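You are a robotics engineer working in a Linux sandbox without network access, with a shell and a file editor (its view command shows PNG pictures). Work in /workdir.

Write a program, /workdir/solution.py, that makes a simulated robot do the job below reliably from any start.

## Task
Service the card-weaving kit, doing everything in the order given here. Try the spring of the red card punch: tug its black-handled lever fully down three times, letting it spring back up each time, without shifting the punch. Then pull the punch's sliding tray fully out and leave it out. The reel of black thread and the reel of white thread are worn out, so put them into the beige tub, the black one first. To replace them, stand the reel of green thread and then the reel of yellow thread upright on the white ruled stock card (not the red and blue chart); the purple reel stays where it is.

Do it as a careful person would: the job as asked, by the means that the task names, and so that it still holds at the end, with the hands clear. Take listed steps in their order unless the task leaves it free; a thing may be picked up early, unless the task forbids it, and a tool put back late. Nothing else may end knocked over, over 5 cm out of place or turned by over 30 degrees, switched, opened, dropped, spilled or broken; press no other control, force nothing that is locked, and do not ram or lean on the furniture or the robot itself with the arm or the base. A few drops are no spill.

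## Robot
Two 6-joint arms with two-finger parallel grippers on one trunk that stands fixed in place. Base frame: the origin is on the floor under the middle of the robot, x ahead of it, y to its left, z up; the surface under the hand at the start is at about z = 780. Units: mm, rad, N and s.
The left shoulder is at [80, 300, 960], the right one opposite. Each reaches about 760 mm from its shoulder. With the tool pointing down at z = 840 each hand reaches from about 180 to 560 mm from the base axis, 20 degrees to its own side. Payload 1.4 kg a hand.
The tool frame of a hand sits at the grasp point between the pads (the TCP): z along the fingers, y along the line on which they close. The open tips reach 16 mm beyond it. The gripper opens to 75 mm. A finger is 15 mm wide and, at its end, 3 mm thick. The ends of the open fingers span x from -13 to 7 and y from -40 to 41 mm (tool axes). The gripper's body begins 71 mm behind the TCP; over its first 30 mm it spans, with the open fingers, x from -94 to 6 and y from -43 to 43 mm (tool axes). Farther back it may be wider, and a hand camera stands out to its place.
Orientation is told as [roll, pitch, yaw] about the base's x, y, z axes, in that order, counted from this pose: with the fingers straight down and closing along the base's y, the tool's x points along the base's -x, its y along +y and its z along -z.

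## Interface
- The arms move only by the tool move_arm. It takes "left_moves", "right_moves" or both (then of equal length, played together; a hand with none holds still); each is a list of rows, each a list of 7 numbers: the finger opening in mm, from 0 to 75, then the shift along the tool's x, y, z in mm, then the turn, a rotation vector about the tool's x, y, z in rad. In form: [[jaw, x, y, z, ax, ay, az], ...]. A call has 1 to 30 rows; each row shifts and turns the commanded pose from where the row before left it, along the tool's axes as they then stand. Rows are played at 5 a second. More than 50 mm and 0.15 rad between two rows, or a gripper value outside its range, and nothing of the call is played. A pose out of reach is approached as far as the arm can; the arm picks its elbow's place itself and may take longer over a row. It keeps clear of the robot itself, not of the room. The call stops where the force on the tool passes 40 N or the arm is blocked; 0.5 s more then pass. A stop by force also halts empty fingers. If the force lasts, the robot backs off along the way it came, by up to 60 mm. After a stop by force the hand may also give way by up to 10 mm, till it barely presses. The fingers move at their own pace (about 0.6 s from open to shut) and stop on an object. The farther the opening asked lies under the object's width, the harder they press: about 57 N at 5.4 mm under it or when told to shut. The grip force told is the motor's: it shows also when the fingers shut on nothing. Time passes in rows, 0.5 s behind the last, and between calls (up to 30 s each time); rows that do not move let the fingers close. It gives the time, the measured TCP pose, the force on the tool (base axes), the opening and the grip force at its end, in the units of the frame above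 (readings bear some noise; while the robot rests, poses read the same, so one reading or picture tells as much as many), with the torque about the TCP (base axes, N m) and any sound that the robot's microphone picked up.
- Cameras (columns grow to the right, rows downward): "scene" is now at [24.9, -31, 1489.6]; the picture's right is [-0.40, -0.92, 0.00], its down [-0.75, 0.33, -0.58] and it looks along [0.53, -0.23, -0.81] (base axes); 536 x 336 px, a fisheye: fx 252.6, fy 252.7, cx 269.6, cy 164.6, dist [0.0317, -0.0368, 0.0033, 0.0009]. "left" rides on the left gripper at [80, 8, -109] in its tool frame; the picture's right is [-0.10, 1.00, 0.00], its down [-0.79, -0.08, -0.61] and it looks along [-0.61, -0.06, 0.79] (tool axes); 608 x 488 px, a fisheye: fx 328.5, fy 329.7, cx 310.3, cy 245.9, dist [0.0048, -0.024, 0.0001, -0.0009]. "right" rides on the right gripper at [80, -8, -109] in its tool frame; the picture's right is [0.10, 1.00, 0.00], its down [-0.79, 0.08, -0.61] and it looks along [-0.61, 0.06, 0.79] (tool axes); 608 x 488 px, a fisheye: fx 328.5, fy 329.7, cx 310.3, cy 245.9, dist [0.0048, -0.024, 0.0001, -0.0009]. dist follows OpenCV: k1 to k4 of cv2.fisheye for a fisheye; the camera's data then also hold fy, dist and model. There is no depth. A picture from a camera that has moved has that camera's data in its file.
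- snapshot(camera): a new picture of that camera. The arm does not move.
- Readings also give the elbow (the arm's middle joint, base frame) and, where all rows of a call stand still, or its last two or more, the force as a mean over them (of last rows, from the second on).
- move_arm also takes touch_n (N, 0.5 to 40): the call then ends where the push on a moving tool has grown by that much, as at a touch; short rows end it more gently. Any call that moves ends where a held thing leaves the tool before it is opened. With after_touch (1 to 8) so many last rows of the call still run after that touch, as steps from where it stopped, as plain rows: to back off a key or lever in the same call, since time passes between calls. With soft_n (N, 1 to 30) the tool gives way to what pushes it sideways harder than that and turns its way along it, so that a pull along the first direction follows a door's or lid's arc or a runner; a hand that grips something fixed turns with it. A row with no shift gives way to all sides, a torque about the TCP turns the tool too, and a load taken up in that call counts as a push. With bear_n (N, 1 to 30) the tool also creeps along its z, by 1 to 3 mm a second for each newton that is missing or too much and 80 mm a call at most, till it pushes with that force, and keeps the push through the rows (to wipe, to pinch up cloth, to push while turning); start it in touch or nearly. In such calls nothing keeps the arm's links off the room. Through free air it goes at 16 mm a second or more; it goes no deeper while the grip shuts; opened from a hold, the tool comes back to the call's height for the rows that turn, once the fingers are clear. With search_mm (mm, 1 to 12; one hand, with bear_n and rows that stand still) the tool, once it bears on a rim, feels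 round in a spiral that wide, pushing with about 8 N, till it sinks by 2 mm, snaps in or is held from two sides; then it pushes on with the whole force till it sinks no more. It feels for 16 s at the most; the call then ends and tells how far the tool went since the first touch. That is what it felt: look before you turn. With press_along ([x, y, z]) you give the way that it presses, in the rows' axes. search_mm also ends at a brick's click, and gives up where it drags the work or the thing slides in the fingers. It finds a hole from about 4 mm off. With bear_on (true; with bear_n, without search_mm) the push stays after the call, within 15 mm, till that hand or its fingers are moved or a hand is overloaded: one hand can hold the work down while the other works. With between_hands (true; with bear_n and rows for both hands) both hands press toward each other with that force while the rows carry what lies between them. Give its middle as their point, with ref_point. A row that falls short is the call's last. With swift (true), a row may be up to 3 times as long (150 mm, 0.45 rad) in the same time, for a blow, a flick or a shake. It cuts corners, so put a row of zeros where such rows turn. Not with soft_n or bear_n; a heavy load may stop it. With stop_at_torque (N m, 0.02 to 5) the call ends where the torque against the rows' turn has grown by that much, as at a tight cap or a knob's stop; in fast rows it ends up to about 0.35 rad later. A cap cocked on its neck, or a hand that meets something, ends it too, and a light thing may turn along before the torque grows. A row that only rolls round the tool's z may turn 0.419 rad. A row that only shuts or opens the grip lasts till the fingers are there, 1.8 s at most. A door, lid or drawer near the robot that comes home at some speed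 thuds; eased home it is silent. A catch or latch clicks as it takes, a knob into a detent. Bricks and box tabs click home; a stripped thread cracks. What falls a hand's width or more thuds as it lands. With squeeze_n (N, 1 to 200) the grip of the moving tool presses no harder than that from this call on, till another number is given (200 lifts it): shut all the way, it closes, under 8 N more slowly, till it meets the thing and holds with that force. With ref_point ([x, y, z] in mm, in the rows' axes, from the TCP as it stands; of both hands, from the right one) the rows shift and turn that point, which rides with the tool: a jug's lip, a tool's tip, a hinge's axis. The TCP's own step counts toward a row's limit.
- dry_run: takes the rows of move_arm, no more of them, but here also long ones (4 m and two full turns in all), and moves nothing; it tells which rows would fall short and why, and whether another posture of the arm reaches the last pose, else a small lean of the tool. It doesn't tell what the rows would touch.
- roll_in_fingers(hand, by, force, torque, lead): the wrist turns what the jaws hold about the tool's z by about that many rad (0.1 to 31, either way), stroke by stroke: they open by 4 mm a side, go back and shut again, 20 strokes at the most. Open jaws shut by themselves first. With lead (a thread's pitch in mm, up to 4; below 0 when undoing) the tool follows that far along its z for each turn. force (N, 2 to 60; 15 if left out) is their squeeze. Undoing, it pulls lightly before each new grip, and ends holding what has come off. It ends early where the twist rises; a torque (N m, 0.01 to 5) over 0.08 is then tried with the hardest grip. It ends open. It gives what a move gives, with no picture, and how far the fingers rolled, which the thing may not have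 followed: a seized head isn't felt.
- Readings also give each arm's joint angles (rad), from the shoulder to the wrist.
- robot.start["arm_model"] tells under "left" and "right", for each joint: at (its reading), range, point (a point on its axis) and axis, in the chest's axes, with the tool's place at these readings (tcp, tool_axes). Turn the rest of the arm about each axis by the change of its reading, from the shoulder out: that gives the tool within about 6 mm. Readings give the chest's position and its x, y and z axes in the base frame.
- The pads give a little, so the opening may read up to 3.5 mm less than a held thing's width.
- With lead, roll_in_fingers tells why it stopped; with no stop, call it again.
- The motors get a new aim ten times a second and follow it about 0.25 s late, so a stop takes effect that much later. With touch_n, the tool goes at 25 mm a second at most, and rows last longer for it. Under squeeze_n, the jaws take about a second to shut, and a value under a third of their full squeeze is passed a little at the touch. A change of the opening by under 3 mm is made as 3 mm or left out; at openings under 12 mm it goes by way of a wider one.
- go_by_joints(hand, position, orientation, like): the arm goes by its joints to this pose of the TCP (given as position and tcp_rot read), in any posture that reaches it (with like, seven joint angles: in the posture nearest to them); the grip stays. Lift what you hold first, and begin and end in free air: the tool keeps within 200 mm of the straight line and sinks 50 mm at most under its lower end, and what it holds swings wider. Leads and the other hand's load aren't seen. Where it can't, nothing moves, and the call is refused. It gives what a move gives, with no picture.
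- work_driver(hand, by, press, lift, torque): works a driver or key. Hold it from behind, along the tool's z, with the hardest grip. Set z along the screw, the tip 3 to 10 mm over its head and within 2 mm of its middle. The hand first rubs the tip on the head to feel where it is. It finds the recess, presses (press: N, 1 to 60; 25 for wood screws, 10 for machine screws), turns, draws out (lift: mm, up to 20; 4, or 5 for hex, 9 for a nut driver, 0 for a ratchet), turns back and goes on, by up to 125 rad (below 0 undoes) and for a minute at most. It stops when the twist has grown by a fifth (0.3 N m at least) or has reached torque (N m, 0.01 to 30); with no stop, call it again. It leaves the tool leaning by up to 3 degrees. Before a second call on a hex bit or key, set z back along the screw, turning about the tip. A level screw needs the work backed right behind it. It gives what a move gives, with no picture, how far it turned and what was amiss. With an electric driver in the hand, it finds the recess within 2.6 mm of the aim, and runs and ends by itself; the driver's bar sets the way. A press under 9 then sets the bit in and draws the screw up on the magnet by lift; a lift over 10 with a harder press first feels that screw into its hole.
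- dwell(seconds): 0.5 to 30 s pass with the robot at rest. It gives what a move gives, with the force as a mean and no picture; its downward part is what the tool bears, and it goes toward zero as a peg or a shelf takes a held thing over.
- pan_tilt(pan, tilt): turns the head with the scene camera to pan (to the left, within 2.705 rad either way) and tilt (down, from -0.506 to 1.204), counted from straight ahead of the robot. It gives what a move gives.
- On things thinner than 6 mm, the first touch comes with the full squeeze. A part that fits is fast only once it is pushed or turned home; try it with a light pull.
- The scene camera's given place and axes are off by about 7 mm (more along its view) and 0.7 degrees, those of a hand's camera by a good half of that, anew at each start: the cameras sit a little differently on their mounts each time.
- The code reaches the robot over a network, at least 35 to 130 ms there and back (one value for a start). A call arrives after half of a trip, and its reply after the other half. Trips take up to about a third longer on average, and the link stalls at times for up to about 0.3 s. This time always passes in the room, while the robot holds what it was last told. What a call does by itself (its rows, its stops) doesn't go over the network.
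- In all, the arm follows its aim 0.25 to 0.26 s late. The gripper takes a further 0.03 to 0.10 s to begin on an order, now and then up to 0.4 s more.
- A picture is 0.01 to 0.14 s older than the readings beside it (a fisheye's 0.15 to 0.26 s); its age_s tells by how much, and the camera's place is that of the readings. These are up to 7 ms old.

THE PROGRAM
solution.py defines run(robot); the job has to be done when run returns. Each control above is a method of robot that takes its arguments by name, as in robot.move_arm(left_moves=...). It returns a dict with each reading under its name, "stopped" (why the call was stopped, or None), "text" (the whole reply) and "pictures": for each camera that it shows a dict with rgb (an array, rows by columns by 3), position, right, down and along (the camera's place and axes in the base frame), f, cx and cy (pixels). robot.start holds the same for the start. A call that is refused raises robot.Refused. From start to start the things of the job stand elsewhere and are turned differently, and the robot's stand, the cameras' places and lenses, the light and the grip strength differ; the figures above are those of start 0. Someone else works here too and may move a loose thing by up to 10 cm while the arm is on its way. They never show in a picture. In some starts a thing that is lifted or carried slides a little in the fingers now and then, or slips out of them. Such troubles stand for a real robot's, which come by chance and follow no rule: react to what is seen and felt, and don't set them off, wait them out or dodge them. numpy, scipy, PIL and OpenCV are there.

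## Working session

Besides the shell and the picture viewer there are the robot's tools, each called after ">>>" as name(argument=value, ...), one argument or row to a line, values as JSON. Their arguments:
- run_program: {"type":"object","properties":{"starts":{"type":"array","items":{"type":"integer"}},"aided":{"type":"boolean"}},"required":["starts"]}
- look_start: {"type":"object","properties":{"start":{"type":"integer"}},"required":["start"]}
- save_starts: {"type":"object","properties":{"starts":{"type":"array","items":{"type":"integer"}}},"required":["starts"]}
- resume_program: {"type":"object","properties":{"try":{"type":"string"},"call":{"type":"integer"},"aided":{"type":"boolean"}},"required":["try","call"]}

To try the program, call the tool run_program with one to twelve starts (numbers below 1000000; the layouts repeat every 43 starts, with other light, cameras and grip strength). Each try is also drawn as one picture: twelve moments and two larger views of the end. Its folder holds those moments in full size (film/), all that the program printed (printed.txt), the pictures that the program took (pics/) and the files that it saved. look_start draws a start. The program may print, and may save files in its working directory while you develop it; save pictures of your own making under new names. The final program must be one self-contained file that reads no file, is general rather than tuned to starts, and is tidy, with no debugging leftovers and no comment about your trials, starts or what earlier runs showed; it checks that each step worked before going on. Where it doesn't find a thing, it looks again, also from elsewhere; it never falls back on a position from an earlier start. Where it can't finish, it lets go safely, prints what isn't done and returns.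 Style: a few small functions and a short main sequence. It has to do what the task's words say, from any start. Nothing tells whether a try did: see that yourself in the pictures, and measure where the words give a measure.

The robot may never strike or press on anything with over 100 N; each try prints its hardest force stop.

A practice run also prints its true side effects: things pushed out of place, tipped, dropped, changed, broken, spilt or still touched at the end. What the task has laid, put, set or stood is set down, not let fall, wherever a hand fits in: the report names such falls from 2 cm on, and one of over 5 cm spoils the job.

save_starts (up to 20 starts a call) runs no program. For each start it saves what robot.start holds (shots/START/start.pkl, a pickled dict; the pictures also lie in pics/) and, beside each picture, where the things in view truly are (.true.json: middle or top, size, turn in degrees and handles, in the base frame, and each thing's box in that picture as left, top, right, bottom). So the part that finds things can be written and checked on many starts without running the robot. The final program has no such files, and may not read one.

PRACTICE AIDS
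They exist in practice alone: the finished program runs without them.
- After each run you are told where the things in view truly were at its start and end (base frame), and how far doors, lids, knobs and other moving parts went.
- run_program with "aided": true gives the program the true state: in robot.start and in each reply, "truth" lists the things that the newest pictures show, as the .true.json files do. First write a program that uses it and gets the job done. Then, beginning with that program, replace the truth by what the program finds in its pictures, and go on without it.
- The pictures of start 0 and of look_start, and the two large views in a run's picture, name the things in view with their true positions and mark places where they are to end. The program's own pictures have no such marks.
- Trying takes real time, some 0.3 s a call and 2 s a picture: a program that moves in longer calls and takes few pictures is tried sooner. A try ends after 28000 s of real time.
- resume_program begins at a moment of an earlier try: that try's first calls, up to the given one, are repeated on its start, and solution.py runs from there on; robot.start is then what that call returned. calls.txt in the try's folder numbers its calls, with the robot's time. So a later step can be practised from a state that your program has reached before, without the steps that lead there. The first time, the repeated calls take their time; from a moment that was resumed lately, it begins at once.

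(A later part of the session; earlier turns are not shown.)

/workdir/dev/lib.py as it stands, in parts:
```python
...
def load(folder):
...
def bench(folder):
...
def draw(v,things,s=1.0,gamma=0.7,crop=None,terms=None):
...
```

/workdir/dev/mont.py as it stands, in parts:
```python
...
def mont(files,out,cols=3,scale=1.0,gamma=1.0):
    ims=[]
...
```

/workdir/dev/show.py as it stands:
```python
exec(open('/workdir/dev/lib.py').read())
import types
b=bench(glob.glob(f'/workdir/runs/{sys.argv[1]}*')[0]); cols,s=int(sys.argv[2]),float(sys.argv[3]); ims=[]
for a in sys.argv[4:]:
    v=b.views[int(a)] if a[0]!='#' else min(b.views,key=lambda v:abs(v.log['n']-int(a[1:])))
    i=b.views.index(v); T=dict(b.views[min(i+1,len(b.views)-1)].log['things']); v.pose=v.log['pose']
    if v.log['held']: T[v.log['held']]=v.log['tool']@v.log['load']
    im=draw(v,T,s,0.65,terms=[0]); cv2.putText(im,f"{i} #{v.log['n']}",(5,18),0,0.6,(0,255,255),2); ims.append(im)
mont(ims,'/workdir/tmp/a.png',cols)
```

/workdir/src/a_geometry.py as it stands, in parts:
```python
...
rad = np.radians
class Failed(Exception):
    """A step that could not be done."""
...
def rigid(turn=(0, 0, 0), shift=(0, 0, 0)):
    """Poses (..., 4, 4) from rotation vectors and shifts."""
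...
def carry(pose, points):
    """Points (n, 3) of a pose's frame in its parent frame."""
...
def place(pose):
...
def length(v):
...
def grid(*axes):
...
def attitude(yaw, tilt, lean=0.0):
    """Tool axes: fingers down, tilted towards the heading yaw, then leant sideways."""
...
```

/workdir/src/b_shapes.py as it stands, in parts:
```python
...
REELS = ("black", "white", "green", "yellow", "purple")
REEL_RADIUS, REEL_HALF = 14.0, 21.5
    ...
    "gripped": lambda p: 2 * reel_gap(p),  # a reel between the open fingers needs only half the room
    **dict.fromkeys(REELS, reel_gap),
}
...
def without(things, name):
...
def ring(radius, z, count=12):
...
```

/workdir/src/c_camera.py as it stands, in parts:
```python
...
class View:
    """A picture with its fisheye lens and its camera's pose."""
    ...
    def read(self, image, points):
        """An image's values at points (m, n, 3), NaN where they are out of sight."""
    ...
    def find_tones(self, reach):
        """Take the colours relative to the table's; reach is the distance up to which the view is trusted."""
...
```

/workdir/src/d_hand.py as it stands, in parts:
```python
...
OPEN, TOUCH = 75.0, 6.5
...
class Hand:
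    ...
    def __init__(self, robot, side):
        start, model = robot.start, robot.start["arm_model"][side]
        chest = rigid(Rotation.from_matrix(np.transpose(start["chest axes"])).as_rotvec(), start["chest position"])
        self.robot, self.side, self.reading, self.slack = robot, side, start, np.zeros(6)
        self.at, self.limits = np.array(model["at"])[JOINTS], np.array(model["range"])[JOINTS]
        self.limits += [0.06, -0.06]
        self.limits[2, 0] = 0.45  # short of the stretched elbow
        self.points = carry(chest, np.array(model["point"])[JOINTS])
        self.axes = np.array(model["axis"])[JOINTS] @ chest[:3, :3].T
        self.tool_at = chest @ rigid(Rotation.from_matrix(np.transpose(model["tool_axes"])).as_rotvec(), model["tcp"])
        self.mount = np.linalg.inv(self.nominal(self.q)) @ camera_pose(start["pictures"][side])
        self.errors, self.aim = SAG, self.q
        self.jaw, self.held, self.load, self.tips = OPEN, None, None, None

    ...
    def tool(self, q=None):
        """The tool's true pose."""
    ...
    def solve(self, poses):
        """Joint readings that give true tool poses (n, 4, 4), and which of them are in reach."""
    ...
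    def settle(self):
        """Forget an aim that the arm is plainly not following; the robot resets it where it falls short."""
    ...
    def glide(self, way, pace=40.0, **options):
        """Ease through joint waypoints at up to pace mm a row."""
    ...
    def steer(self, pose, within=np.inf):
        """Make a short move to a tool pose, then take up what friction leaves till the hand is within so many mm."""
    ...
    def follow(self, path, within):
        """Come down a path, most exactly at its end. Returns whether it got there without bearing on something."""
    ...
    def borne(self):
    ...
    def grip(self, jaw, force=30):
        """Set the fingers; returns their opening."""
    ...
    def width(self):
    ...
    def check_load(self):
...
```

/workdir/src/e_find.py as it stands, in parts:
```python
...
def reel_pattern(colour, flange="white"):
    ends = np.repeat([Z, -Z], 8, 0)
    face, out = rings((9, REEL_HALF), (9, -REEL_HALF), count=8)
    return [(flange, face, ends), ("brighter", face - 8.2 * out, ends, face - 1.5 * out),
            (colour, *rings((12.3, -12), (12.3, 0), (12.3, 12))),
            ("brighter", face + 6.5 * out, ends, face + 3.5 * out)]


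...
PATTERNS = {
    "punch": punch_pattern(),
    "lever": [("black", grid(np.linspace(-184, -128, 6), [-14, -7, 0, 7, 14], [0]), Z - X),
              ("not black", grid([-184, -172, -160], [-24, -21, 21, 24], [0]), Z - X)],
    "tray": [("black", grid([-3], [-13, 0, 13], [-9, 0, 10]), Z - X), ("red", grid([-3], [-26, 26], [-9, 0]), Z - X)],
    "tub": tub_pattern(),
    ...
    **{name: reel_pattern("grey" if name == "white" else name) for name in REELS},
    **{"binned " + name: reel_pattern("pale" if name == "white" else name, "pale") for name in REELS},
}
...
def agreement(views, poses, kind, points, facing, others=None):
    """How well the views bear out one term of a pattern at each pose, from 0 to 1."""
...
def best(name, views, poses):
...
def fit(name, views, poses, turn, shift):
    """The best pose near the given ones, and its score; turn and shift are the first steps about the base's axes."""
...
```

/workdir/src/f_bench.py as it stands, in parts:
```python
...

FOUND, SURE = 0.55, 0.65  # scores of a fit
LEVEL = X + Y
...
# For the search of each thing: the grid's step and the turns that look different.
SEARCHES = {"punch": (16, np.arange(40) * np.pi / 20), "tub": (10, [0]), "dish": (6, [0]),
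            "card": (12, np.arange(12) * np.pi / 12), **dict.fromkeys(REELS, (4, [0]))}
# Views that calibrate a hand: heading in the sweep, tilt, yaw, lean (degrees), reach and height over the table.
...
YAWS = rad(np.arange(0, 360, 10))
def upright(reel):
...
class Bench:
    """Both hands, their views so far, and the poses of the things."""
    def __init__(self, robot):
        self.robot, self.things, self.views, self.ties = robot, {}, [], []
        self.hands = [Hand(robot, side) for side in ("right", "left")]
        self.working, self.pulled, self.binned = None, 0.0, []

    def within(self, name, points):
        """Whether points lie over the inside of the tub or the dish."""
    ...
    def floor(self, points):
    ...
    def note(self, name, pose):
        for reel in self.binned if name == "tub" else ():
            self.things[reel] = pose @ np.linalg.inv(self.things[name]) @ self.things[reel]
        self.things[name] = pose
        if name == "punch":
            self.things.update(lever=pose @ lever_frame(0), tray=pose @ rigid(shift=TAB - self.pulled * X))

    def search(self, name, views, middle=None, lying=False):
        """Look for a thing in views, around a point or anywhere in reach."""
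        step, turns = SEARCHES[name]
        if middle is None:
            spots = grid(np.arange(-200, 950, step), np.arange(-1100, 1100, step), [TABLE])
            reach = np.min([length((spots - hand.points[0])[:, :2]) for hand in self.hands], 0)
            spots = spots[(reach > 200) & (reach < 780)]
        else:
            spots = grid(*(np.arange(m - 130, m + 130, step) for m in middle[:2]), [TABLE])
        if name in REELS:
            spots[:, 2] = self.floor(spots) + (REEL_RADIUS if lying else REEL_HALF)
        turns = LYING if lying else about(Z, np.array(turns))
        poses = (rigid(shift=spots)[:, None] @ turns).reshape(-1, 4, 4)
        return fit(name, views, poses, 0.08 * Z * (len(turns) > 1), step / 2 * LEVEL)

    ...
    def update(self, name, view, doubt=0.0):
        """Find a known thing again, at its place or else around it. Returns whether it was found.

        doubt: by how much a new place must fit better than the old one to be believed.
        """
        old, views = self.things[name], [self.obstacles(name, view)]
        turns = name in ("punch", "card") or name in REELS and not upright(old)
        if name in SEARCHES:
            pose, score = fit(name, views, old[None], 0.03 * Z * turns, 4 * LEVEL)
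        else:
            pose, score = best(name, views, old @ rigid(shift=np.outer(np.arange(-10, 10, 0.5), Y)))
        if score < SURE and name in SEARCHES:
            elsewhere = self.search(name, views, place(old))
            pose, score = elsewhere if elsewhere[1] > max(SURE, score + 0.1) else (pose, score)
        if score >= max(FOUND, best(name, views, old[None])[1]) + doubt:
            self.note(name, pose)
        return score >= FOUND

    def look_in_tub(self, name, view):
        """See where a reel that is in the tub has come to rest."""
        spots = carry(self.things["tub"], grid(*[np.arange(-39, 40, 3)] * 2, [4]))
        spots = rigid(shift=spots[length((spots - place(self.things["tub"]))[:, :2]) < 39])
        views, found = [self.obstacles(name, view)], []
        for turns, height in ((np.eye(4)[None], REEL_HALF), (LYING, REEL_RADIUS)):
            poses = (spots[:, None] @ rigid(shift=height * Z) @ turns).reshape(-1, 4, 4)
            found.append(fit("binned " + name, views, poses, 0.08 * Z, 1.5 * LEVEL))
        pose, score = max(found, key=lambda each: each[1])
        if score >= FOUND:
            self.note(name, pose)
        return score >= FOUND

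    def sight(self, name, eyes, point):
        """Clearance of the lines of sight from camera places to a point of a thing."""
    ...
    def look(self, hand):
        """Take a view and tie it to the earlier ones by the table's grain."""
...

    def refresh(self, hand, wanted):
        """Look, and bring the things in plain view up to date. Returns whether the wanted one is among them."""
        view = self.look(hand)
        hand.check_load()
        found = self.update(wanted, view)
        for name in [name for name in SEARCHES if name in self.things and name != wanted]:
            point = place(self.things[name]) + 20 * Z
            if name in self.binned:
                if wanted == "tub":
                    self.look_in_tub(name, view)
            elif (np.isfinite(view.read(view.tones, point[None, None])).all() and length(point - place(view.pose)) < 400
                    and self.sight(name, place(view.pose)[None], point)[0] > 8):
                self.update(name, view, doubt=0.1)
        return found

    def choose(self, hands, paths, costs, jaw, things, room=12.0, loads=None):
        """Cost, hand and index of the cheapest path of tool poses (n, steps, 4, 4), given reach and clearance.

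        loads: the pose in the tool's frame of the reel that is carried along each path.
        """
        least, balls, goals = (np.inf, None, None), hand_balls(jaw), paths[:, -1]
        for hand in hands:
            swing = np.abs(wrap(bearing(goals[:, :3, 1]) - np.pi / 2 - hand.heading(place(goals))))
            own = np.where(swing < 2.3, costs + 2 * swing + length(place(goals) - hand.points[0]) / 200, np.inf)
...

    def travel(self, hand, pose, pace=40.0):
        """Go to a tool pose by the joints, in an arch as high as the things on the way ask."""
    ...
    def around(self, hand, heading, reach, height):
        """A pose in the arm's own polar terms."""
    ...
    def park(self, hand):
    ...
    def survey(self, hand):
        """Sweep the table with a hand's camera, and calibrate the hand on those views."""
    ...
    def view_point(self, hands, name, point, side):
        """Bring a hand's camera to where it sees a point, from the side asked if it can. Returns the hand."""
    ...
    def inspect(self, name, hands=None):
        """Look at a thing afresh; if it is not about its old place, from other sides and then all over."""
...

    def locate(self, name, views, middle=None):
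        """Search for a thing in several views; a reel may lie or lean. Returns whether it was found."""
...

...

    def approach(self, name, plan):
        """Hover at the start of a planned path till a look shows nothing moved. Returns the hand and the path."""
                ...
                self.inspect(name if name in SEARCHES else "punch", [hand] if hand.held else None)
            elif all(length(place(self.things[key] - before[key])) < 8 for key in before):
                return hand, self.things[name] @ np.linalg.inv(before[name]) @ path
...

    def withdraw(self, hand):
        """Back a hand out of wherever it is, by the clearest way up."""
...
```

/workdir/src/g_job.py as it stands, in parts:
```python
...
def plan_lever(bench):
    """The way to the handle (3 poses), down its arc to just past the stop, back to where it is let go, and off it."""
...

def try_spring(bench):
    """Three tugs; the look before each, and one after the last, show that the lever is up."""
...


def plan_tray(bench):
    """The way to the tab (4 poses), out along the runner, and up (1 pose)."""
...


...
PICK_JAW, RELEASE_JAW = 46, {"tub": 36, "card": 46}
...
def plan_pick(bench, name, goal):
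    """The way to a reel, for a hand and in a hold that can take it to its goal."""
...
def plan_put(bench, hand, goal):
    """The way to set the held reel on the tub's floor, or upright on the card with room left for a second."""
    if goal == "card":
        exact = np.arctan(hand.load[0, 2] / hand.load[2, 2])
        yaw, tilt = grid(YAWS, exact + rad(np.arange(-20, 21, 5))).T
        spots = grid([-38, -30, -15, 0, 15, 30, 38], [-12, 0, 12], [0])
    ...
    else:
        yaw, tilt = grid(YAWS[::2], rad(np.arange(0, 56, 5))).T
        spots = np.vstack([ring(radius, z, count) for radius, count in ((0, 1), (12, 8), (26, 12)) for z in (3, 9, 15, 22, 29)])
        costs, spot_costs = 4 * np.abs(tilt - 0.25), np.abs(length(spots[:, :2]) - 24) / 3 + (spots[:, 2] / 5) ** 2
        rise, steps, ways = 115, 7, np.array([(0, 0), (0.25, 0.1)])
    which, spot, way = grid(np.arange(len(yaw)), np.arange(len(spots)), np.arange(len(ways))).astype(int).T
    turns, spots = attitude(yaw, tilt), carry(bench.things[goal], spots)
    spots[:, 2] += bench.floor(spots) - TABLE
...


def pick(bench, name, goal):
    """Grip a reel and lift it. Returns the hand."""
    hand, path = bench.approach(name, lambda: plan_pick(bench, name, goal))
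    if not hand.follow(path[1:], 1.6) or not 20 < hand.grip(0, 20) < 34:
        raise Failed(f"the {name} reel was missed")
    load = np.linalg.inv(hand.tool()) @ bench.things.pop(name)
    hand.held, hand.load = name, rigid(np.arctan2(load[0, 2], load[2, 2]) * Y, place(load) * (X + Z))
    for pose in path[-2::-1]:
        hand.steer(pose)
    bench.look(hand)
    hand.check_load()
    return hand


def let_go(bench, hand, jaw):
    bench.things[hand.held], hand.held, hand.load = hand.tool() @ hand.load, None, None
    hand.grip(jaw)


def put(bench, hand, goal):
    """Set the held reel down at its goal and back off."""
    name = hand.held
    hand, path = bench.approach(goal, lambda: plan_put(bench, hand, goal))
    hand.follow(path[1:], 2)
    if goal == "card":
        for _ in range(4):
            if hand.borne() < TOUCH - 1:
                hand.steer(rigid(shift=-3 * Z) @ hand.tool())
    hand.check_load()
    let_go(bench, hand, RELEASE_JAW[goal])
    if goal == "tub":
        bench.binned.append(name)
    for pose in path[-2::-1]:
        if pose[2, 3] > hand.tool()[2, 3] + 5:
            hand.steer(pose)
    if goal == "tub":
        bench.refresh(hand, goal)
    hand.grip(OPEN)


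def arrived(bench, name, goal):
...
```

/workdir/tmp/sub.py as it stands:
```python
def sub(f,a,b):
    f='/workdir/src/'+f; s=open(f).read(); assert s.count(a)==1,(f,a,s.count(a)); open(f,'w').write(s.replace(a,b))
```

```bash
cd /workdir && cat > tmp/t.py <<'E'
exec(open('/workdir/dev/lib.py').read())
b=bench('/workdir/runs/024_start24')
for i in (15,16,17,18):
    v=b.views[i]; v.pose=v.log['pose']; v.find_tones(300)
    logs=np.log(v.rgb.astype(np.float32)+6); grey=logs.mean(2)
    print(i, np.nanmedian(np.dstack([grey,logs[...,0]-logs[...,1],logs[...,2]-logs[...,1]])-v.tones[...,:3],(0,1)))
    p=v.log['things']['lever'][None]
    print([agreement([v],p,*t) for t in PATTERNS['lever']], np.median(v.read(v.tones,carry(p,PATTERNS['lever'][0][1]))[0],0),np.median(v.read(v.tones,carry(p,PATTERNS['lever'][1][1]))[0],0))
E
python3 tmp/t.py; python3 dev/show.py 024_start24 2 1 16 17
```

```text
15 [ 4.23  0.28 -0.41]
[array([0.25]), array([0.25])] [nan nan nan nan] [nan nan nan nan]
16 [ 4.48  0.25 -0.34]
[array([0.25]), array([0.25])] [-1.52  0.24  0.04 -0.56] [ 0.38 -0.1   0.08 -1.22]
17 [ 4.28  0.29 -0.36]
[array([0.25]), array([0.25])] [-1.14 -0.03  0.02  0.52] [-0.36 -0.15  0.13  1.76]
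18 [ 4.47  0.25 -0.34]
[array([0.25]), array([0.25])] [-1.44  0.19  0.03 -0.36] [ 0.38 -0.11  0.07 -1.09]
```

View /workdir/tmp/a.png

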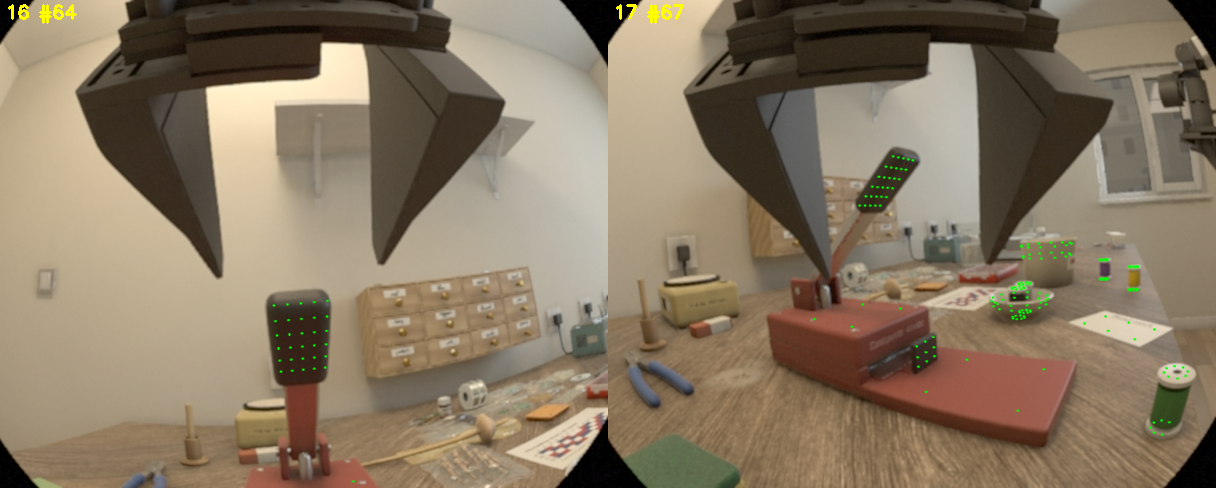

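```bash
cd /workdir && cat > tmp/e.py <<'E'
exec(open('/workdir/tmp/sub.py').read())
sub('e_find.py','[-14, -7, 0, 7, 14], [0]), Z - X)','[-14, -7, 0, 7, 14], [0]), -X)')
sub('e_find.py','[-24, -21, 21, 24], [0]), Z - X)','[-24, -21, 21, 24], [0]), -X)')
E
python3 tmp/e.py; python3 tmp/t.py; grep -v lag runs/021_start1/log.txt | grep -n "fit black\|fit white\|plan_pick\|picture" | sed -n 15,90p | cut -c1-170
```

```text
15 [ 4.23  0.28 -0.41]
[array([0.25]), array([0.25])] [nan nan nan nan] [nan nan nan nan]
16 [ 4.48  0.25 -0.34]
[array([0.76]), array([0.96])] [-1.52  0.24  0.04 -0.56] [ 0.38 -0.1   0.08 -1.22]
17 [ 4.28  0.29 -0.36]
[array([0.79]), array([0.5])] [-1.14 -0.03  0.02  0.52] [-0.36 -0.15  0.13  1.76]
18 [ 4.47  0.25 -0.34]
[array([0.86]), array([0.96])] [-1.44  0.19  0.03 -0.36] [ 0.38 -0.11  0.07 -1.09]
46:#50 picture 15 left explore>survey>look>view
49:#53 picture 16 left explore>survey>look>view
52:#56 picture 17 left explore>survey>look>view
55:#59 picture 18 left explore>survey>look>view
61:   fit black v16 n107393 [534.4  -4.  805.5] yaw0 up1.00 s0.82 1.7s
62:   fit white v16 n107393 [533.8 -36.  805.5] yaw0 up1.00 s0.81 0.8s
71:#64 picture 19 left try_spring>tug_lever>approach>refresh>look>view
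92:#82 picture 20 left try_spring>tug_lever>approach>refresh>look>view
116:#103 picture 21 left try_spring>tug_lever>approach>refresh>look>view
138:#122 picture 22 left try_spring>approach>refresh>look>view
145:#127 picture 23 left pull_tray>approach>refresh>look>view
148:   fit black v1 n1 [536.5  -7.5 805.5] yaw0 up1.00 s0.30 moved [ 2.1 -3.5  0. ] 0.1s
149:   fit black v1 n4225 [499.9  51.8 801.5] yaw0 up1.00 s0.46 moved [-34.5  55.8  -4. ] 0.0s
170:#149 picture 24 left pull_tray>look>view
175:#153 picture 25 right move_reel>inspect>refresh>look>view
177:   fit black v1 n1 [534.8  -4.7 805.5] yaw0 up1.00 s0.81 moved [ 0.4 -0.7  0. ] 0.2s
180:   fit white v1 n1 [534.5 -36.7 805.5] yaw0 up1.00 s0.82 moved [ 0.7 -0.7  0. ] 0.0s
181:   plan_pick ['black', 'tub'] right [534.8 -11.5 876.7] y59 t35 l0 .. [534.8 -11.5 824.7] y59 t35 l0 .. [534.8 -11.5 824.7] y59 t35 l0 3.7s
186:#159 picture 26 right move_reel>pick>approach>refresh>look>view
188:   fit black v1 n1 [536.3  -4.9 805.5] yaw0 up1.00 s0.62 moved [ 1.5 -0.2  0. ] 0.2s
189:   fit black v1 n4225 [536.1  -4.9 805.5] yaw0 up1.00 s0.62 moved [ 1.3 -0.2  0. ] 0.0s
191:   fit white v1 n1 [535.8 -39.3 805.5] yaw0 up1.00 s0.32 moved [ 2.  -3.3  0. ] 0.0s
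192:   fit white v1 n4225 [534.9  -6.2 805.5] yaw0 up1.00 s0.71 moved [ 1.  29.8  0. ] 0.0s
194:   plan_pick ['black', 'tub'] right [536.3 -11.7 876.7] y59 t35 l0 .. [536.3 -11.7 824.7] y59 t35 l0 .. [536.3 -11.7 824.7] y59 t35 l0 3.7s
199:#165 picture 27 right move_reel>pick>approach>refresh>look>view
201:   fit black v1 n1 [536.2  -5.6 805.5] yaw0 up1.00 s0.00 moved [-0.1 -0.7  0. ] 0.1s
202:   fit black v1 n4225 [536.2  -5.6 805.5] yaw0 up1.00 s0.00 moved [-0.1 -0.7  0. ] 0.0s
205:   fit white v1 n1 [534.6  -6.5 805.5] yaw0 up1.00 s0.72 moved [-0.2 -0.3  0. ] 0.1s
208:#168 picture 28 right move_reel>pick>approach>inspect>refresh>look>view
210:   fit black v1 n1 [535.   -3.9 805.5] yaw0 up1.00 s0.81 moved [-1.3  1.   0. ] 0.2s
214:   fit white v1 n1 [534.2  -4.6 805.5] yaw0 up1.00 s0.00 moved [-0.7  1.6  0. ] 0.0s
215:   fit white v1 n4225 [534.6 -35.8 805.5] yaw0 up1.00 s0.81 moved [ -0.3 -29.6   0. ] 0.0s
216:   plan_pick ['black', 'tub'] right [535.  -10.7 876.7] y59 t35 l0 .. [535.  -10.7 824.7] y59 t35 l0 .. [535.  -10.7 824.7] y59 t35 l0 3.7s
221:#174 picture 29 right move_reel>pick>approach>refresh>look>view
223:   fit black v1 n1 [535.1  -4.8 805.5] yaw0 up1.00 s0.64 moved [ 0.1 -0.9  0. ] 0.2s
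224:   fit black v1 n4225 [535.1  -4.8 805.5] yaw0 up1.00 s0.64 moved [ 0.1 -0.9  0. ] 0.0s
226:   fit white v1 n1 [535.3 -39.  805.5] yaw0 up1.00 s0.32 moved [ 0.7 -3.2  0. ] 0.0s
227:   fit white v1 n4225 [534.8  -5.6 805.5] yaw0 up1.00 s0.69 moved [ 0.2 30.1  0. ] 0.0s
229:   plan_pick ['black', 'tub'] right [535.1 -11.6 876.7] y59 t35 l0 .. [535.1 -11.6 824.7] y59 t35 l0 .. [535.1 -11.6 824.7] y59 t35 l0 3.7s
234:#180 picture 30 right move_reel>pick>approach>refresh>look>view
236:   fit black v1 n1 [536.2  -5.9 805.5] yaw0 up1.00 s0.00 moved [ 1.1 -1.   0. ] 0.1s
237:   fit black v1 n4225 [536.1  -5.9 805.5] yaw0 up1.00 s0.00 moved [ 1.1 -1.   0. ] 0.0s
240:   fit white v1 n1 [534.4  -6.3 805.5] yaw0 up1.00 s0.74 moved [-0.4 -0.6  0. ] 0.1s
243:#183 picture 31 right move_reel>pick>approach>inspect>refresh>look>view
245:   fit black v1 n1 [535.   -3.7 805.5] yaw0 up1.00 s0.81 moved [-0.1  1.1  0. ] 0.2s
249:   fit white v1 n1 [533.9  -4.5 805.5] yaw0 up1.00 s0.00 moved [-0.8  1.2  0. ] 0.0s
250:   fit white v1 n4225 [534.3 -35.5 805.5] yaw0 up1.00 s0.81 moved [ -0.5 -29.9   0. ] 0.0s
251:   plan_pick ['black', 'tub'] right [535.  -10.5 876.7] y59 t35 l0 .. [535.  -10.5 824.7] y59 t35 l0 .. [535.  -10.5 824.7] y59 t35 l0 3.7s
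260:#193 picture 32 right move_reel>pick>approach>refresh>look>view
262:   fit black v1 n1 [535.5  -4.  805.5] yaw0 up1.00 s0.65 moved [ 0.5 -0.3  0. ] 0.2s
264:   fit white v1 n1 [535.4 -39.  805.5] yaw0 up1.00 s0.32 moved [ 1.2 -3.5  0. ] 0.0s
265:   fit white v1 n4225 [534.9  -5.8 805.5] yaw0 up1.00 s0.75 moved [ 0.6 29.8  0. ] 0.0s
274:#203 picture 33 right move_reel>inspect>refresh>look>view
276:   fit black v1 n1 [534.4  -4.7 805.5] yaw0 up1.00 s0.82 moved [-1.1 -0.7  0. ] 0.2s
280:   fit white v1 n1 [533.4  -5.2 805.5] yaw0 up1.00 s0.00 moved [-1.4  0.6  0. ] 0.0s
281:   fit white v1 n4225 [533.8 -35.7 805.5] yaw0 up1.00 s0.82 moved [ -1.  -29.9   0. ] 0.0s
282:   plan_pick ['black', 'tub'] right [534.4 -11.5 876.7] y59 t35 l0 .. [534.4 -11.5 824.7] y59 t35 l0 .. [534.4 -11.5 824.7] y59 t35 l0 3.7s
287:#209 picture 34 right move_reel>pick>approach>refresh>look>view
289:   fit black v1 n1 [534.8  -5.5 805.5] yaw0 up1.00 s0.67 moved [ 0.4 -0.8  0. ] 0.2s
291:   fit white v1 n1 [535.7 -38.4 805.5] yaw0 up1.00 s0.33 moved [ 1.9 -2.7  0. ] 0.0s
292:   fit white v1 n4225 [534.4  -6.  805.5] yaw0 up1.00 s0.76 moved [ 0.6 29.7  0. ] 0.0s
294:   plan_pick ['black', 'tub'] right [534.8 -12.3 876.7] y59 t35 l0 .. [534.8 -12.3 824.7] y59 t35 l0 .. [534.8 -12.3 824.7] y59 t35 l0 3.7s
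298:#214 picture 35 right move_reel>pick>approach>refresh>look>view
300:   fit black v1 n1 [535.8  -3.4 805.5] yaw0 up1.00 s0.00 moved [1.  2.1 0. ] 0.1s
301:   fit black v1 n4225 [535.8  -3.4 805.5] yaw0 up1.00 s0.00 moved [1.  2.1 0. ] 0.0s
304:   fit white v1 n1 [533.9  -3.8 805.5] yaw0 up1.00 s0.75 moved [-0.5  2.3  0. ] 0.1s
307:#217 picture 36 right move_reel>pick>approach>inspect>refresh>look>view
309:   fit black v1 n1 [535.2  -3.3 805.5] yaw0 up1.00 s0.81 moved [0.4 2.1 0. ] 0.2s
313:   fit white v1 n1 [533.7  -4.6 805.5] yaw0 up1.00 s0.00 moved [-0.2 -0.9  0. ] 0.0s
314:   fit white v1 n4225 [534.2 -34.9 805.5] yaw0 up1.00 s0.82 moved [  0.3 -31.1   0. ] 0.0s
315:   plan_pick ['black', 'tub'] right [534.2  -8.9 877.7] y58 t25 l-8 .. [534.2  -8.9 825.7] y58 t25 l-8 .. [534.2  -8.9 825.7] y58 t25 l-8 3.8s
319:#222 picture 37 right move_reel>pick>approach>refresh>look>view
321:   fit black v1 n1 [534.7  -4.7 805.5] yaw0 up1.00 s0.49 moved [-0.5 -1.4  0. ] 0.2s
322:   fit black v1 n4225 [449.  -30.3 801.5] yaw0 up1.00 s0.00 moved [-86.2 -27.   -4. ] 0.0s
324:   fit white v1 n1 [535.  -37.8 805.5] yaw0 up1.00 s0.33 moved [ 0.8 -3.   0. ] 0.0s
325:   fit white v1 n4225 [629.4 -84.7 801.5] yaw0 up1.00 s0.58 moved [ 95.2 -49.9  -4. ] 0.0s
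```

```bash
cd /workdir && cat > tmp/t.py <<'E'
exec(open('/workdir/dev/lib.py').read())
b=bench('/workdir/runs/021_start1'); ims=[]
for n in (153,159,165,222):
    v=min(b.views,key=lambda v:abs(v.log['n']-n)); v.pose=v.log['pose']
    T=b.views[22].log['things']
    ims.append(draw(v,{k:T[k] for k in ('black','white')},3,0.65,crop=(place(T['black'])+[0,-15,0],100),terms=[0,2]))
mont(ims,'/workdir/tmp/a.png',2)
E
python3 tmp/t.py
```

```text
(no output)
```

View /workdir/tmp/a.png

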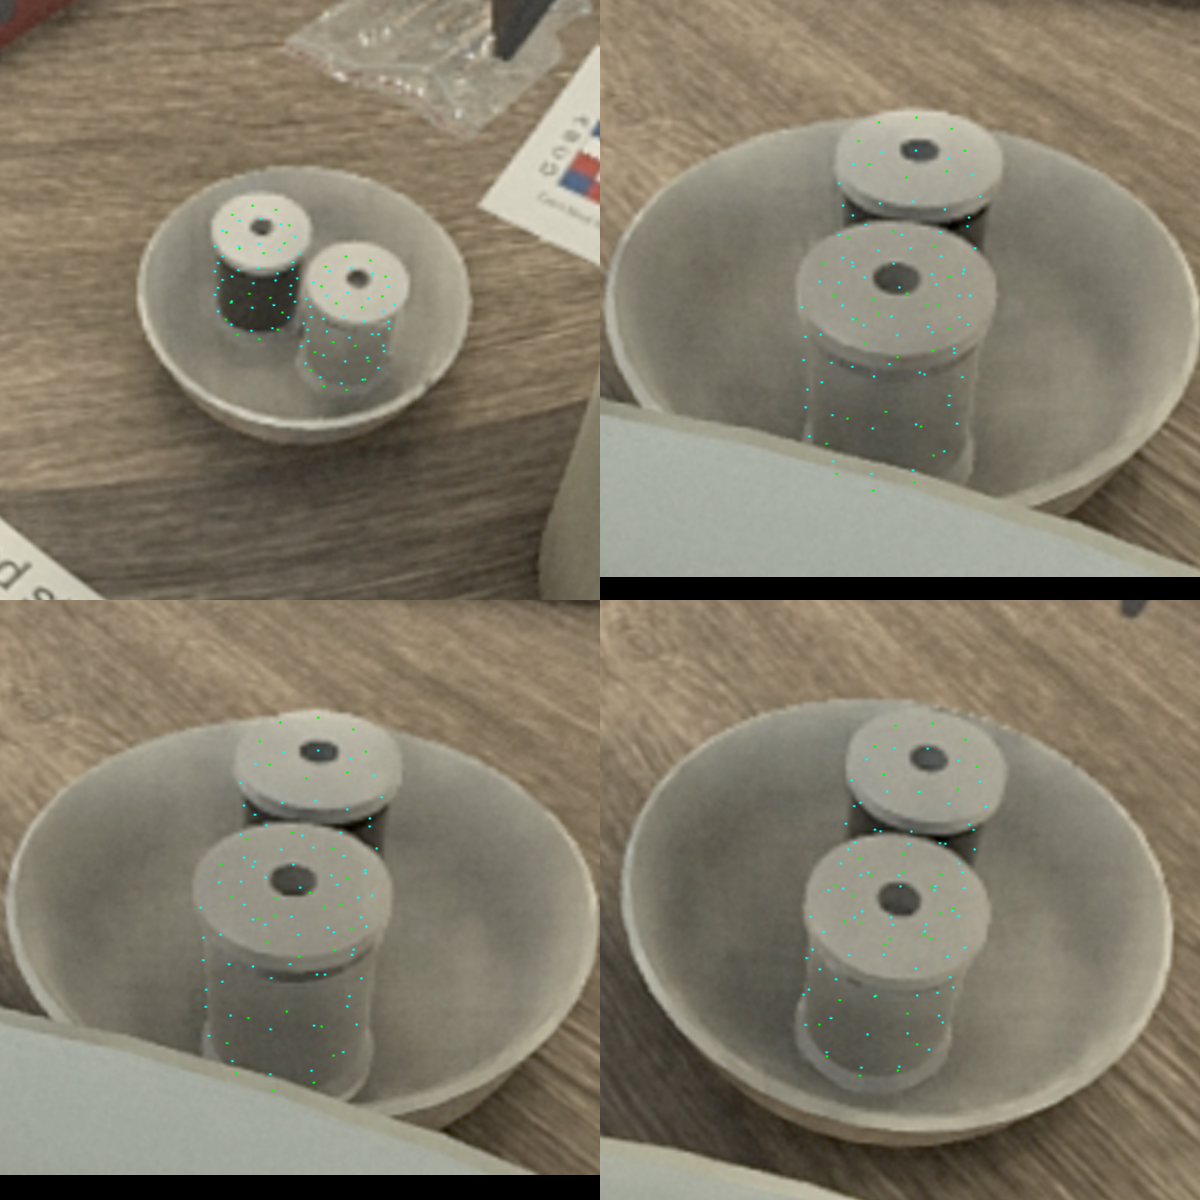

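```bash
cd /workdir && cp -r src tmp/src_024 && cat > tmp/e.py <<'E'
exec(open('/workdir/tmp/sub.py').read())
sub('e_find.py','''            ("brighter", face + 6.5 * out, ends, face + 3.5 * out)]''',
'''            ("brighter", np.vstack([face + 6.5 * out, face - 7 * out]), np.vstack([ends, ends]),
             np.vstack([face + 3.5 * out, face - 4 * out]))]''')
sub('e_find.py','''**{"binned " + name:''','''**{"shaded " + name:''')
f='f_bench.py'
sub(f,'''FOUND, SURE = 0.55, 0.65  # scores of a fit''','''GUESS, FOUND, LIKELY, SURE = 0.4, 0.55, 0.6, 0.65  # scores of a fit''')
sub(f,'''SEARCHES = {"punch": (16, np.arange(40) * np.pi / 20), "tub": (10, [0]), "dish": (6, [0]),
            "card": (12, np.arange(12) * np.pi / 12), **dict.fromkeys(REELS, (4, [0]))}''',
'''SEARCHES = {"punch": (16, np.arange(40) * np.pi / 20), "card": (12, np.arange(12) * np.pi / 12),
            "dish": (6, [0]), "tub": (10, [0]), **dict.fromkeys(REELS, (4, [0]))}''')
sub(f,'''        for reel in self.binned if name == "tub" else ():
            self.things[reel] = pose @ np.linalg.inv(self.things[name]) @ self.things[reel]
''','')
sub(f,'''    def search(self, name, views, middle=None, lying=False):''','''    def vacant(self, name, spots):
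        """The spots that no other thing of the same kind takes up."""
        kind, room = (REELS, 24) if name in REELS else (("tub", "dish", "card"), 70)
        for other in without(self.things, name).keys() & kind:
            spots = spots[length((spots - place(self.things[other]))[:, :2]) > room]
        return spots

    def search(self, name, views, middle=None, lying=False):''')
sub(f,'''        poses = (rigid(shift=spots)[:, None] @ turns).reshape(-1, 4, 4)
        return fit(name''','''        poses = (rigid(shift=self.vacant(name, spots))[:, None] @ turns).reshape(-1, 4, 4)
        return fit(name''')
sub(f,'''        if name in SEARCHES:
            pose, score = fit(name, views, old[None], 0.03 * Z * turns, 4 * LEVEL)
        else:''','''        pattern = "shaded " * (name in REELS) + name
        if name in SEARCHES:
            pose, score = fit(pattern, views, old[None], 0.03 * Z * turns, 4 * LEVEL)
        else:''')
sub(f,'max(SURE, score + 0.1) else','max(SURE, score + 0.15) else')
sub(f,'best(name, views, old[None])[1]) + doubt','best(pattern, views, old[None])[1]) + doubt')
sub(f,'''        spots = rigid(shift=spots[length((spots - place(self.things["tub"]))[:, :2]) < 39])''',
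'''        spots = rigid(shift=self.vacant(name, spots[length((spots - place(self.things["tub"]))[:, :2]) < 39]))''')
sub(f,'"binned " + name','"shaded " + name')
s=open('/workdir/src/'+f).read()
a=s.index('    def refresh('); b=s.index('    def choose(')
s=s[:a]+'''    def in_plain_view(self, name, view):
        point, eye = place(self.things[name]) + 20 * Z, place(view.pose)
        return (np.isfinite(view.read(view.tones, point[None, None])).all() and length(point - eye) < 400
                and self.sight(name, eye[None], point)[0] > 8)

    def refresh(self, hand, wanted):
        """Look, and bring the things in plain view up to date. Returns whether the wanted one is among them."""
        view, found = self.look(hand), False
        hand.check_load()
        for name in [name for name in (*SEARCHES, "lever", "tray") if name in self.things]:
            if name == wanted:
                found = self.update(name, view)
            elif name in self.binned:
                if wanted == "tub":
                    self.look_in_tub(name, view)
            elif name in SEARCHES and self.in_plain_view(name, view):
                self.update(name, view, doubt=0.1)
        return found

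'''+s[b:]
a=s.index('    def locate('); b=s.index('    def approach(')
s=s[:a]+'''    def locate(self, name, views, middle=None, least=LIKELY):
        """Search for a thing in several views; a reel may lie or lean. Returns whether it was found."""
        found = [self.search(name, views, middle)]
        if name in REELS and found[0][1] < SURE:
            pose, _ = self.search(name, views, middle, lying=True)
            found.append(fit(name, views, pose[None], 0.2, 3))
        pose, score = max(found, key=lambda each: each[1])
        if score >= least:
            self.note(name, pose)
        return score >= least

    def hunt(self, name, hands, first):
        """Sweep all that the hands reach for a thing; a reel that was lost may be in the tub."""
        if name in REELS and name in self.things:
            self.inspect("tub", hands)
            if self.look_in_tub(name, self.views[-1]):
                return
        for hand in hands:
            for heading in rad(np.array([45, 20, -5, -30, -55, -80])) * -np.sign(hand.points[0, 1]):
                for reach in (420, 600):
                    with contextlib.suppress(Failed):
                        self.view_point([hand], name, place(self.around(hand, heading, reach, 40)), 0)
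                    self.look(hand)
                if self.locate(name, self.views[-4:]):
                    return
        if not self.locate(name, self.views[first:], least=FOUND):
            raise Failed(f"the {name} {'reel ' * (name in REELS)}is nowhere to be seen")

    def glance(self, pan):
        """A view from the head."""
        self.robot.pan_tilt(pan=pan, tilt=0.9)
        self.robot.dwell(seconds=0.5)
        view = View(self.robot.snapshot(camera="scene")["pictures"]["scene"])
        view.find_tones(900)
        return view

    def explore(self):
        """Find the punch from the head, then calibrate both hands and find everything with them."""
        for hand in self.hands:
            hand.glide(hand.solve((rigid(shift=[-30, 0, 70]) @ hand.tool())[None])[0])
            self.park(hand)
        views = [self.glance(pan) for pan in (0, -0.7)]
        if not (self.locate("punch", views)
                or self.locate("punch", views + [self.glance(pan) for pan in (-1.4, 0.7, 1.4)], least=GUESS)):
            raise Failed("the punch is nowhere to be seen")
        for hand in self.hands:
            self.survey(hand)
        self.hands = [hand for hand in self.hands if sum(tie[0].hand is hand for tie in self.ties) >= 6]
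        if not self.hands:
            raise Failed("the table's grain is too faint to steer by")
        for name in SEARCHES:
            middle = place(self.things[name]) if name in self.things else None
            if not self.locate(name, self.views, middle) and name != "purple":
                self.hunt(name, self.hands, 0)

'''+s[b:]
open('/workdir/src/'+f,'w').write(s)
sub('b_shapes.py','''    **dict.fromkeys(REELS, reel_gap),''','''    **dict.fromkeys((*REELS, "snag"), reel_gap),''')
sub('d_hand.py','self.jaw, self.held, self.load, self.tips = OPEN, None, None, None','self.jaw, self.tips = OPEN, None\n        self.held = self.load = self.way_back = None  # of a reel: its name, its pose in the tool\'s frame, its old place')
f='g_job.py'
sub(f,'''        exact = np.arctan(hand.load[0, 2] / hand.load[2, 2])
''','''        up = -hand.load[:3, 2] * np.copysign(1, hand.load[2, 2])
        exact, lean = np.arctan2(-up[0], -up[2]), np.arcsin(up[1])
''')
sub(f,'''        yaw, tilt = grid(YAWS[::2], rad(np.arange(0, 56, 5))).T
        spots = np.vstack([ring(radius, z, count) for radius, count in ((0, 1), (12, 8), (26, 12)) for z in (3, 9, 15, 22, 29)])
''','''        (yaw, tilt), lean = grid(YAWS[::2], rad(np.arange(0, 56, 5))).T, 0.0
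        spots = np.vstack([ring(radius, z, count) for radius, count in ((0, 1), (12, 8), (26, 12))
                           for z in (3, 9, 15, 22, 28, 33)])
''')
sub(f,'turns, spots = attitude(yaw, tilt), carry','turns, spots = attitude(yaw, tilt, lean), carry')
s=open('/workdir/src/'+f).read()
a=s.index('def pick(')
s=s[:a]+'''def pick(bench, name, goal):
    """Grip a reel and lift it. Returns the hand."""
    hand, path = bench.approach(name, lambda: plan_pick(bench, name, goal))
    if not hand.follow(path[1:], 1.6) or not 20 < hand.grip(0, 20) < 36:
        raise Failed(f"the {name} reel was missed")
    hand.held, hand.load, hand.way_back = name, np.linalg.inv(hand.tool()) @ bench.things.pop(name), path
    hand.load[1, 3] = 0  # the fingers have centred it
    for pose in path[-2::-1]:
        hand.steer(pose)
    bench.look(hand)
    hand.check_load()
    return hand


def let_go(bench, hand, jaw):
    bench.things[hand.held], hand.held, hand.load = hand.tool() @ hand.load, None, None
    hand.grip(jaw)


def set_down(bench, hand, path, jaw, feel):
    """Bring the held reel down a path, feel for the ground if asked, let go and back off."""
    landed = hand.follow(path[1:], 2)
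    for _ in range(4 * feel):
        if hand.borne() < TOUCH - 1:
            hand.steer(rigid(shift=-3 * Z) @ hand.tool())
    hand.check_load()
    if hand.tool()[2, 3] > path[-1, 2, 3] + 14:
        bench.things["snag"] = rigid(shift=place(hand.tool() @ hand.load) - 2 * REEL_HALF * Z)
        raise Failed(f"the {hand.held} reel met something on its way down")
    let_go(bench, hand, jaw)
    for pose in path[-2::-1]:
        if pose[2, 3] > hand.tool()[2, 3] + 5:
            hand.steer(pose)
    hand.grip(OPEN)


def put(bench, hand, goal):
    name = hand.held
    try:
        hand, path = bench.approach(goal, lambda: plan_put(bench, hand, goal))
    finally:
        bench.things.pop("snag", None)
    set_down(bench, hand, path, RELEASE_JAW[goal], feel=goal == "card")
    if goal == "tub":
        bench.binned.add(name)


def arrived(bench, name, goal):
    """Look whether a reel is in the tub, or stands wholly on the card."""
    bench.inspect(goal)
    if not (name in bench.binned and bench.within("tub", place(bench.things[name]))):
        bench.binned.discard(name)
        bench.inspect(name)
    reel = bench.things[name]
    if goal == "tub":
        return bench.within("tub", place(reel))
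    x, y, _ = np.abs(place(np.linalg.inv(bench.things["card"]) @ reel))
    return upright(reel) and x < 63.5 - REEL_RADIUS and y < 38 - REEL_RADIUS


def move_reel(bench, name, goal):
    """Take a reel to its goal, unless it is there, and see that it has arrived."""
    hand = bench.working
    if not (hand and hand.held):
        if arrived(bench, name, goal):
            return
        hand = pick(bench, name, goal)
    put(bench, hand, goal)
    if not arrived(bench, name, goal):
        raise Failed(f"the {name} reel is not where it was put")


# ---------------------------------------------------------------- the job

def recover(bench):
    """After a mishap, free the working hand; a reel that it still holds stays in it."""
    hand = bench.working
    if hand is None:
        return
    hand.reading = bench.robot.dwell(seconds=1.5)
    hand.settle()
    if hand.held and hand.width() < 18:
        name = hand.held
        let_go(bench, hand, PICK_JAW)
        below = place(bench.things[name])
        bench.things[name] = rigid(shift=[*below[:2], bench.floor(below) + REEL_HALF])
    elif not hand.held:
        hand.grip(max(hand.jaw, hand.width() + 16))
    bench.withdraw(hand)


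def retry(bench, step, *arguments):
    for left in range(5)[::-1]:
        try:
            return step(bench, *arguments)
        except (Failed, bench.robot.Refused) as trouble:
            print(trouble)
            with contextlib.suppress(Failed, bench.robot.Refused):
                recover(bench)
            if not left:
                raise


def clear_hands(bench):
    """Take a reel that is still held back to where it came from, and draw the hand away."""
    hand = bench.working
    if hand and hand.held:
        bench.travel(hand, hand.way_back[0], 25)
        set_down(bench, hand, hand.way_back, PICK_JAW, feel=True)
    if hand:
        bench.park(hand)


STEPS = [
    ("the first tug at the lever", tug_lever),
    ("the second tug", tug_lever),
    ("the third tug", tug_lever),
    ("seeing the lever spring back", see_lever_up),
    ("pulling the tray out", pull_tray),
    ("the black reel into the tub", move_reel, "black", "tub"),
    ("the white reel into the tub", move_reel, "white", "tub"),
    ("the green reel onto the card", move_reel, "green", "card"),
    ("the yellow reel onto the card", move_reel, "yellow", "card"),
    ("seeing that the green reel still stands there", move_reel, "green", "card"),
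]


def run(robot):
    bench, left = Bench(robot), list(STEPS)
    try:
        bench.explore()
        while left:
            retry(bench, *left[0][1:])
            left.pop(0)
    except (Failed, robot.Refused) as trouble:
        print(f"Stopped: {trouble}. Not done: {', '.join(step[0] for step in left)}.")
    with contextlib.suppress(Failed, robot.Refused):
        retry(bench, clear_hands)
'''
a=s.index('def try_spring('); b=s.index('def plan_tray(')
s=s[:a]+'''def see_lever_up(bench):
    """The look before each tug shows that the lever is up; this is the look after the last."""
    bench.approach("lever", lambda: plan_lever(bench))


'''+s[b:]
s=s.replace('    landed = hand.follow(path[1:], 2)','    hand.follow(path[1:], 2)')
open('/workdir/src/'+f,'w').write(s)
sub('f_bench.py','None, 0.0, []','None, 0.0, set()')
sub('f_bench.py','''            elif all(length(place(self.things[key] - before[key])) < 8 for key in before):''','''            elif all(length(place(self.things[key] - before[key])) < 8 for key in before):''')
E
python3 tmp/e.py && dev/build.sh && (python3 dev/plan.py 0 1 4 5 10 12 13 > tmp/p1.txt & python3 dev/plan.py 18 20 22 24 31 > tmp/p2.txt; wait; cat tmp/p1.txt tmp/p2.txt)
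```

```text
0: lever l y24 t48 l0> t48 c54 | tray l y24 t49 l0> t45 c9 | black r y75 t20 l-8 c10 > r y6 t25 l0 c10/20 a9 h3 | white r y78 t15 l-8 c8 > r y7 t15 l0 c7/6 a8 h28 | green r y2 t15 l0 c17 > r y-3 t15 l0 c17/53 a0 h0 | yellow r y-4 t15 l0 c17 > r y-5 t15 l0 c16/32 a0 h0 |  13s
1: lever l y10 t48 l0> t48 c55 | tray l y10 t49 l0> t45 c9 | black r y59 t35 l0 c9 > r y-16 t25 l0 c12/23 a10 h3 | white r y62 t30 l0 c9 > r y-17 t10 l0 c7/3 a20 h9 | green r y4 t15 l0 c17 > r y3 t15 l0 c17/50 a0 h0 | yellow r y-4 t15 l0 c17 > r y-3 t15 l0 c15/32 a0 h0 |  13s
4: lever r y-27 t48 l0> t48 c55 | tray r y-27 t49 l0> t45 c9 | black r y84 t15 l0 c10 > r y-5 t25 l0 c10/19 a10 h3 | white r y-93 t15 l0 c10 > r y15 t10 l0 c6/2 a5 h15 | green r y-0 t15 l0 c17 > r y4 t15 l0 c17/65 a0 h0 | yellow r y2 t15 l0 c17 > r y4 t15 l-0 c12/32 a0 h0 |  14s
5: lever l y22 t57 l0> t57 c53 | tray l y22 t49 l0> t35 c9 | black r y-94 t0 l24 c9 > r y-19 t35 l0 c10/16 a42 h22 | white r y59 t25 l-16 c8 > r y-21 t30 l0 c2/1 a17 h33 | green r y4 t20 l0 c16 > r y-3 t20 l0 c16/84 a0 h0 | yellow r y-3 t15 l0 c17 > r y0 t15 l-0 c16/32 a0 h0 |  14s
10: lever l y22 t57 l0> t57 c53 | tray l y22 t49 l0> t45 c9 | black r y-94 t0 l24 c9 > r y-17 t30 l0 c11/15 a38 h15 | white r y59 t15 l-16 c7 > r y-18 t25 l0 c4/5 a19 h33 | green r y5 t20 l0 c16 > r y-2 t20 l-0 c16/72 a0 h0 | yellow r y2 t15 l0 c17 > r y3 t15 l0 c17/32 a0 h0 |  13s
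12: lever l y22 t57 l0> t57 c53 | tray l y22 t49 l0> t45 c9 | black r y76 t35 l-16 c9 > r y10 t45 l0 c10/7 a19 h22 | white r y69 t20 l-16 c8 > r y10 t35 l0 c7/5 a22 h33 | green r y2 t15 l0 c17 > r y-2 t15 l0 c17/60 a0 h0 | yellow r y-4 t15 l0 c17 > r y1 t15 l0 c13/32 a0 h0 |  13s
13: lever l y22 t57 l0> t57 c53 | tray l y22 t49 l0> t45 c9 | black r y66 t30 l-16 c7 > r y7 t40 l0 c10/6 a19 h15 | white r y69 t20 l-16 c8 > r y7 t30 l0 c6/8 a19 h28 | green r y-3 t30 l0 c15 > r y4 t30 l0 c15/99 a0 h0 | yellow r y-5 t15 l0 c17 > r y-3 t15 l0 c17/32 a0 h0 |  13s
18: lever l y18 t51 l0> t51 c54 | tray l y18 t49 l0> t45 c9 | black r y-99 t0 l24 c9 > r y15 t35 l0 c10/16 a42 h22 | white r y55 t25 l-16 c8 > r y-26 t30 l0 c2/2 a17 h33 | green r y1 t15 l0 c17 > r y2 t15 l0 c17/63 a0 h0 | yellow r y2 t15 l0 c17 > r y4 t15 l-0 c15/32 a0 h0 |  14s
20: lever l y16 t63 l0> t63 c53 | tray l y17 t49 l0> t45 c9 | black r y63 t45 l-24 c7 > r y-10 t50 l0 c10/7 a24 h28 | white r y46 t40 l-16 c7 > r y10 t40 l0 c5/9 a16 h33 | green r y-3 t20 l0 c16 > r y-3 t20 l-0 c16/99 a0 h0 | yellow r y-1 t15 l0 c17 > r y-4 t20 l0 c17/31 a5 h0 |  13s
22: lever l y13 t48 l0> t48 c54 | tray l y13 t46 l0> t20 c9 | black r y47 t35 l-16 c6 > r y-7 t40 l0 c8/7 a17 h9 | white r y50 t30 l-16 c8 > r y13 t35 l0 c9/9 a17 h33 | green l y-3 t15 l0 c17 > l y-5 t15 l0 c17/99 a0 h0 | yellow r y-4 t15 l0 c17 > r y1 t15 l0 c14/32 a0 h0 |  12s
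24: lever l y20 t69 l0> t69 c51 | tray l y21 t52 l0> t35 c5 | black r y67 t35 l-24 c6 > r y-9 t45 l0 c10/20 a26 h28 | white r y50 t40 l-16 c7 FAILED no clear way within reach 11s
31: lever l y19 t48 l0> t48 c55 | tray l y19 t49 l0> t45 c9 | black r y80 t20 l-16 c10 > r y-18 t25 l0 c11/19 a17 h3 | white r y63 t15 l-16 c9 > r y-19 t10 l0 c7/2 a17 h15 | green r y-0 t20 l0 c16 > r y5 t20 l-0 c16/99 a0 h0 | yellow r y0 t15 l0 c17 > r y-1 t15 l0 c17/32 a0 h0 |  12s
```

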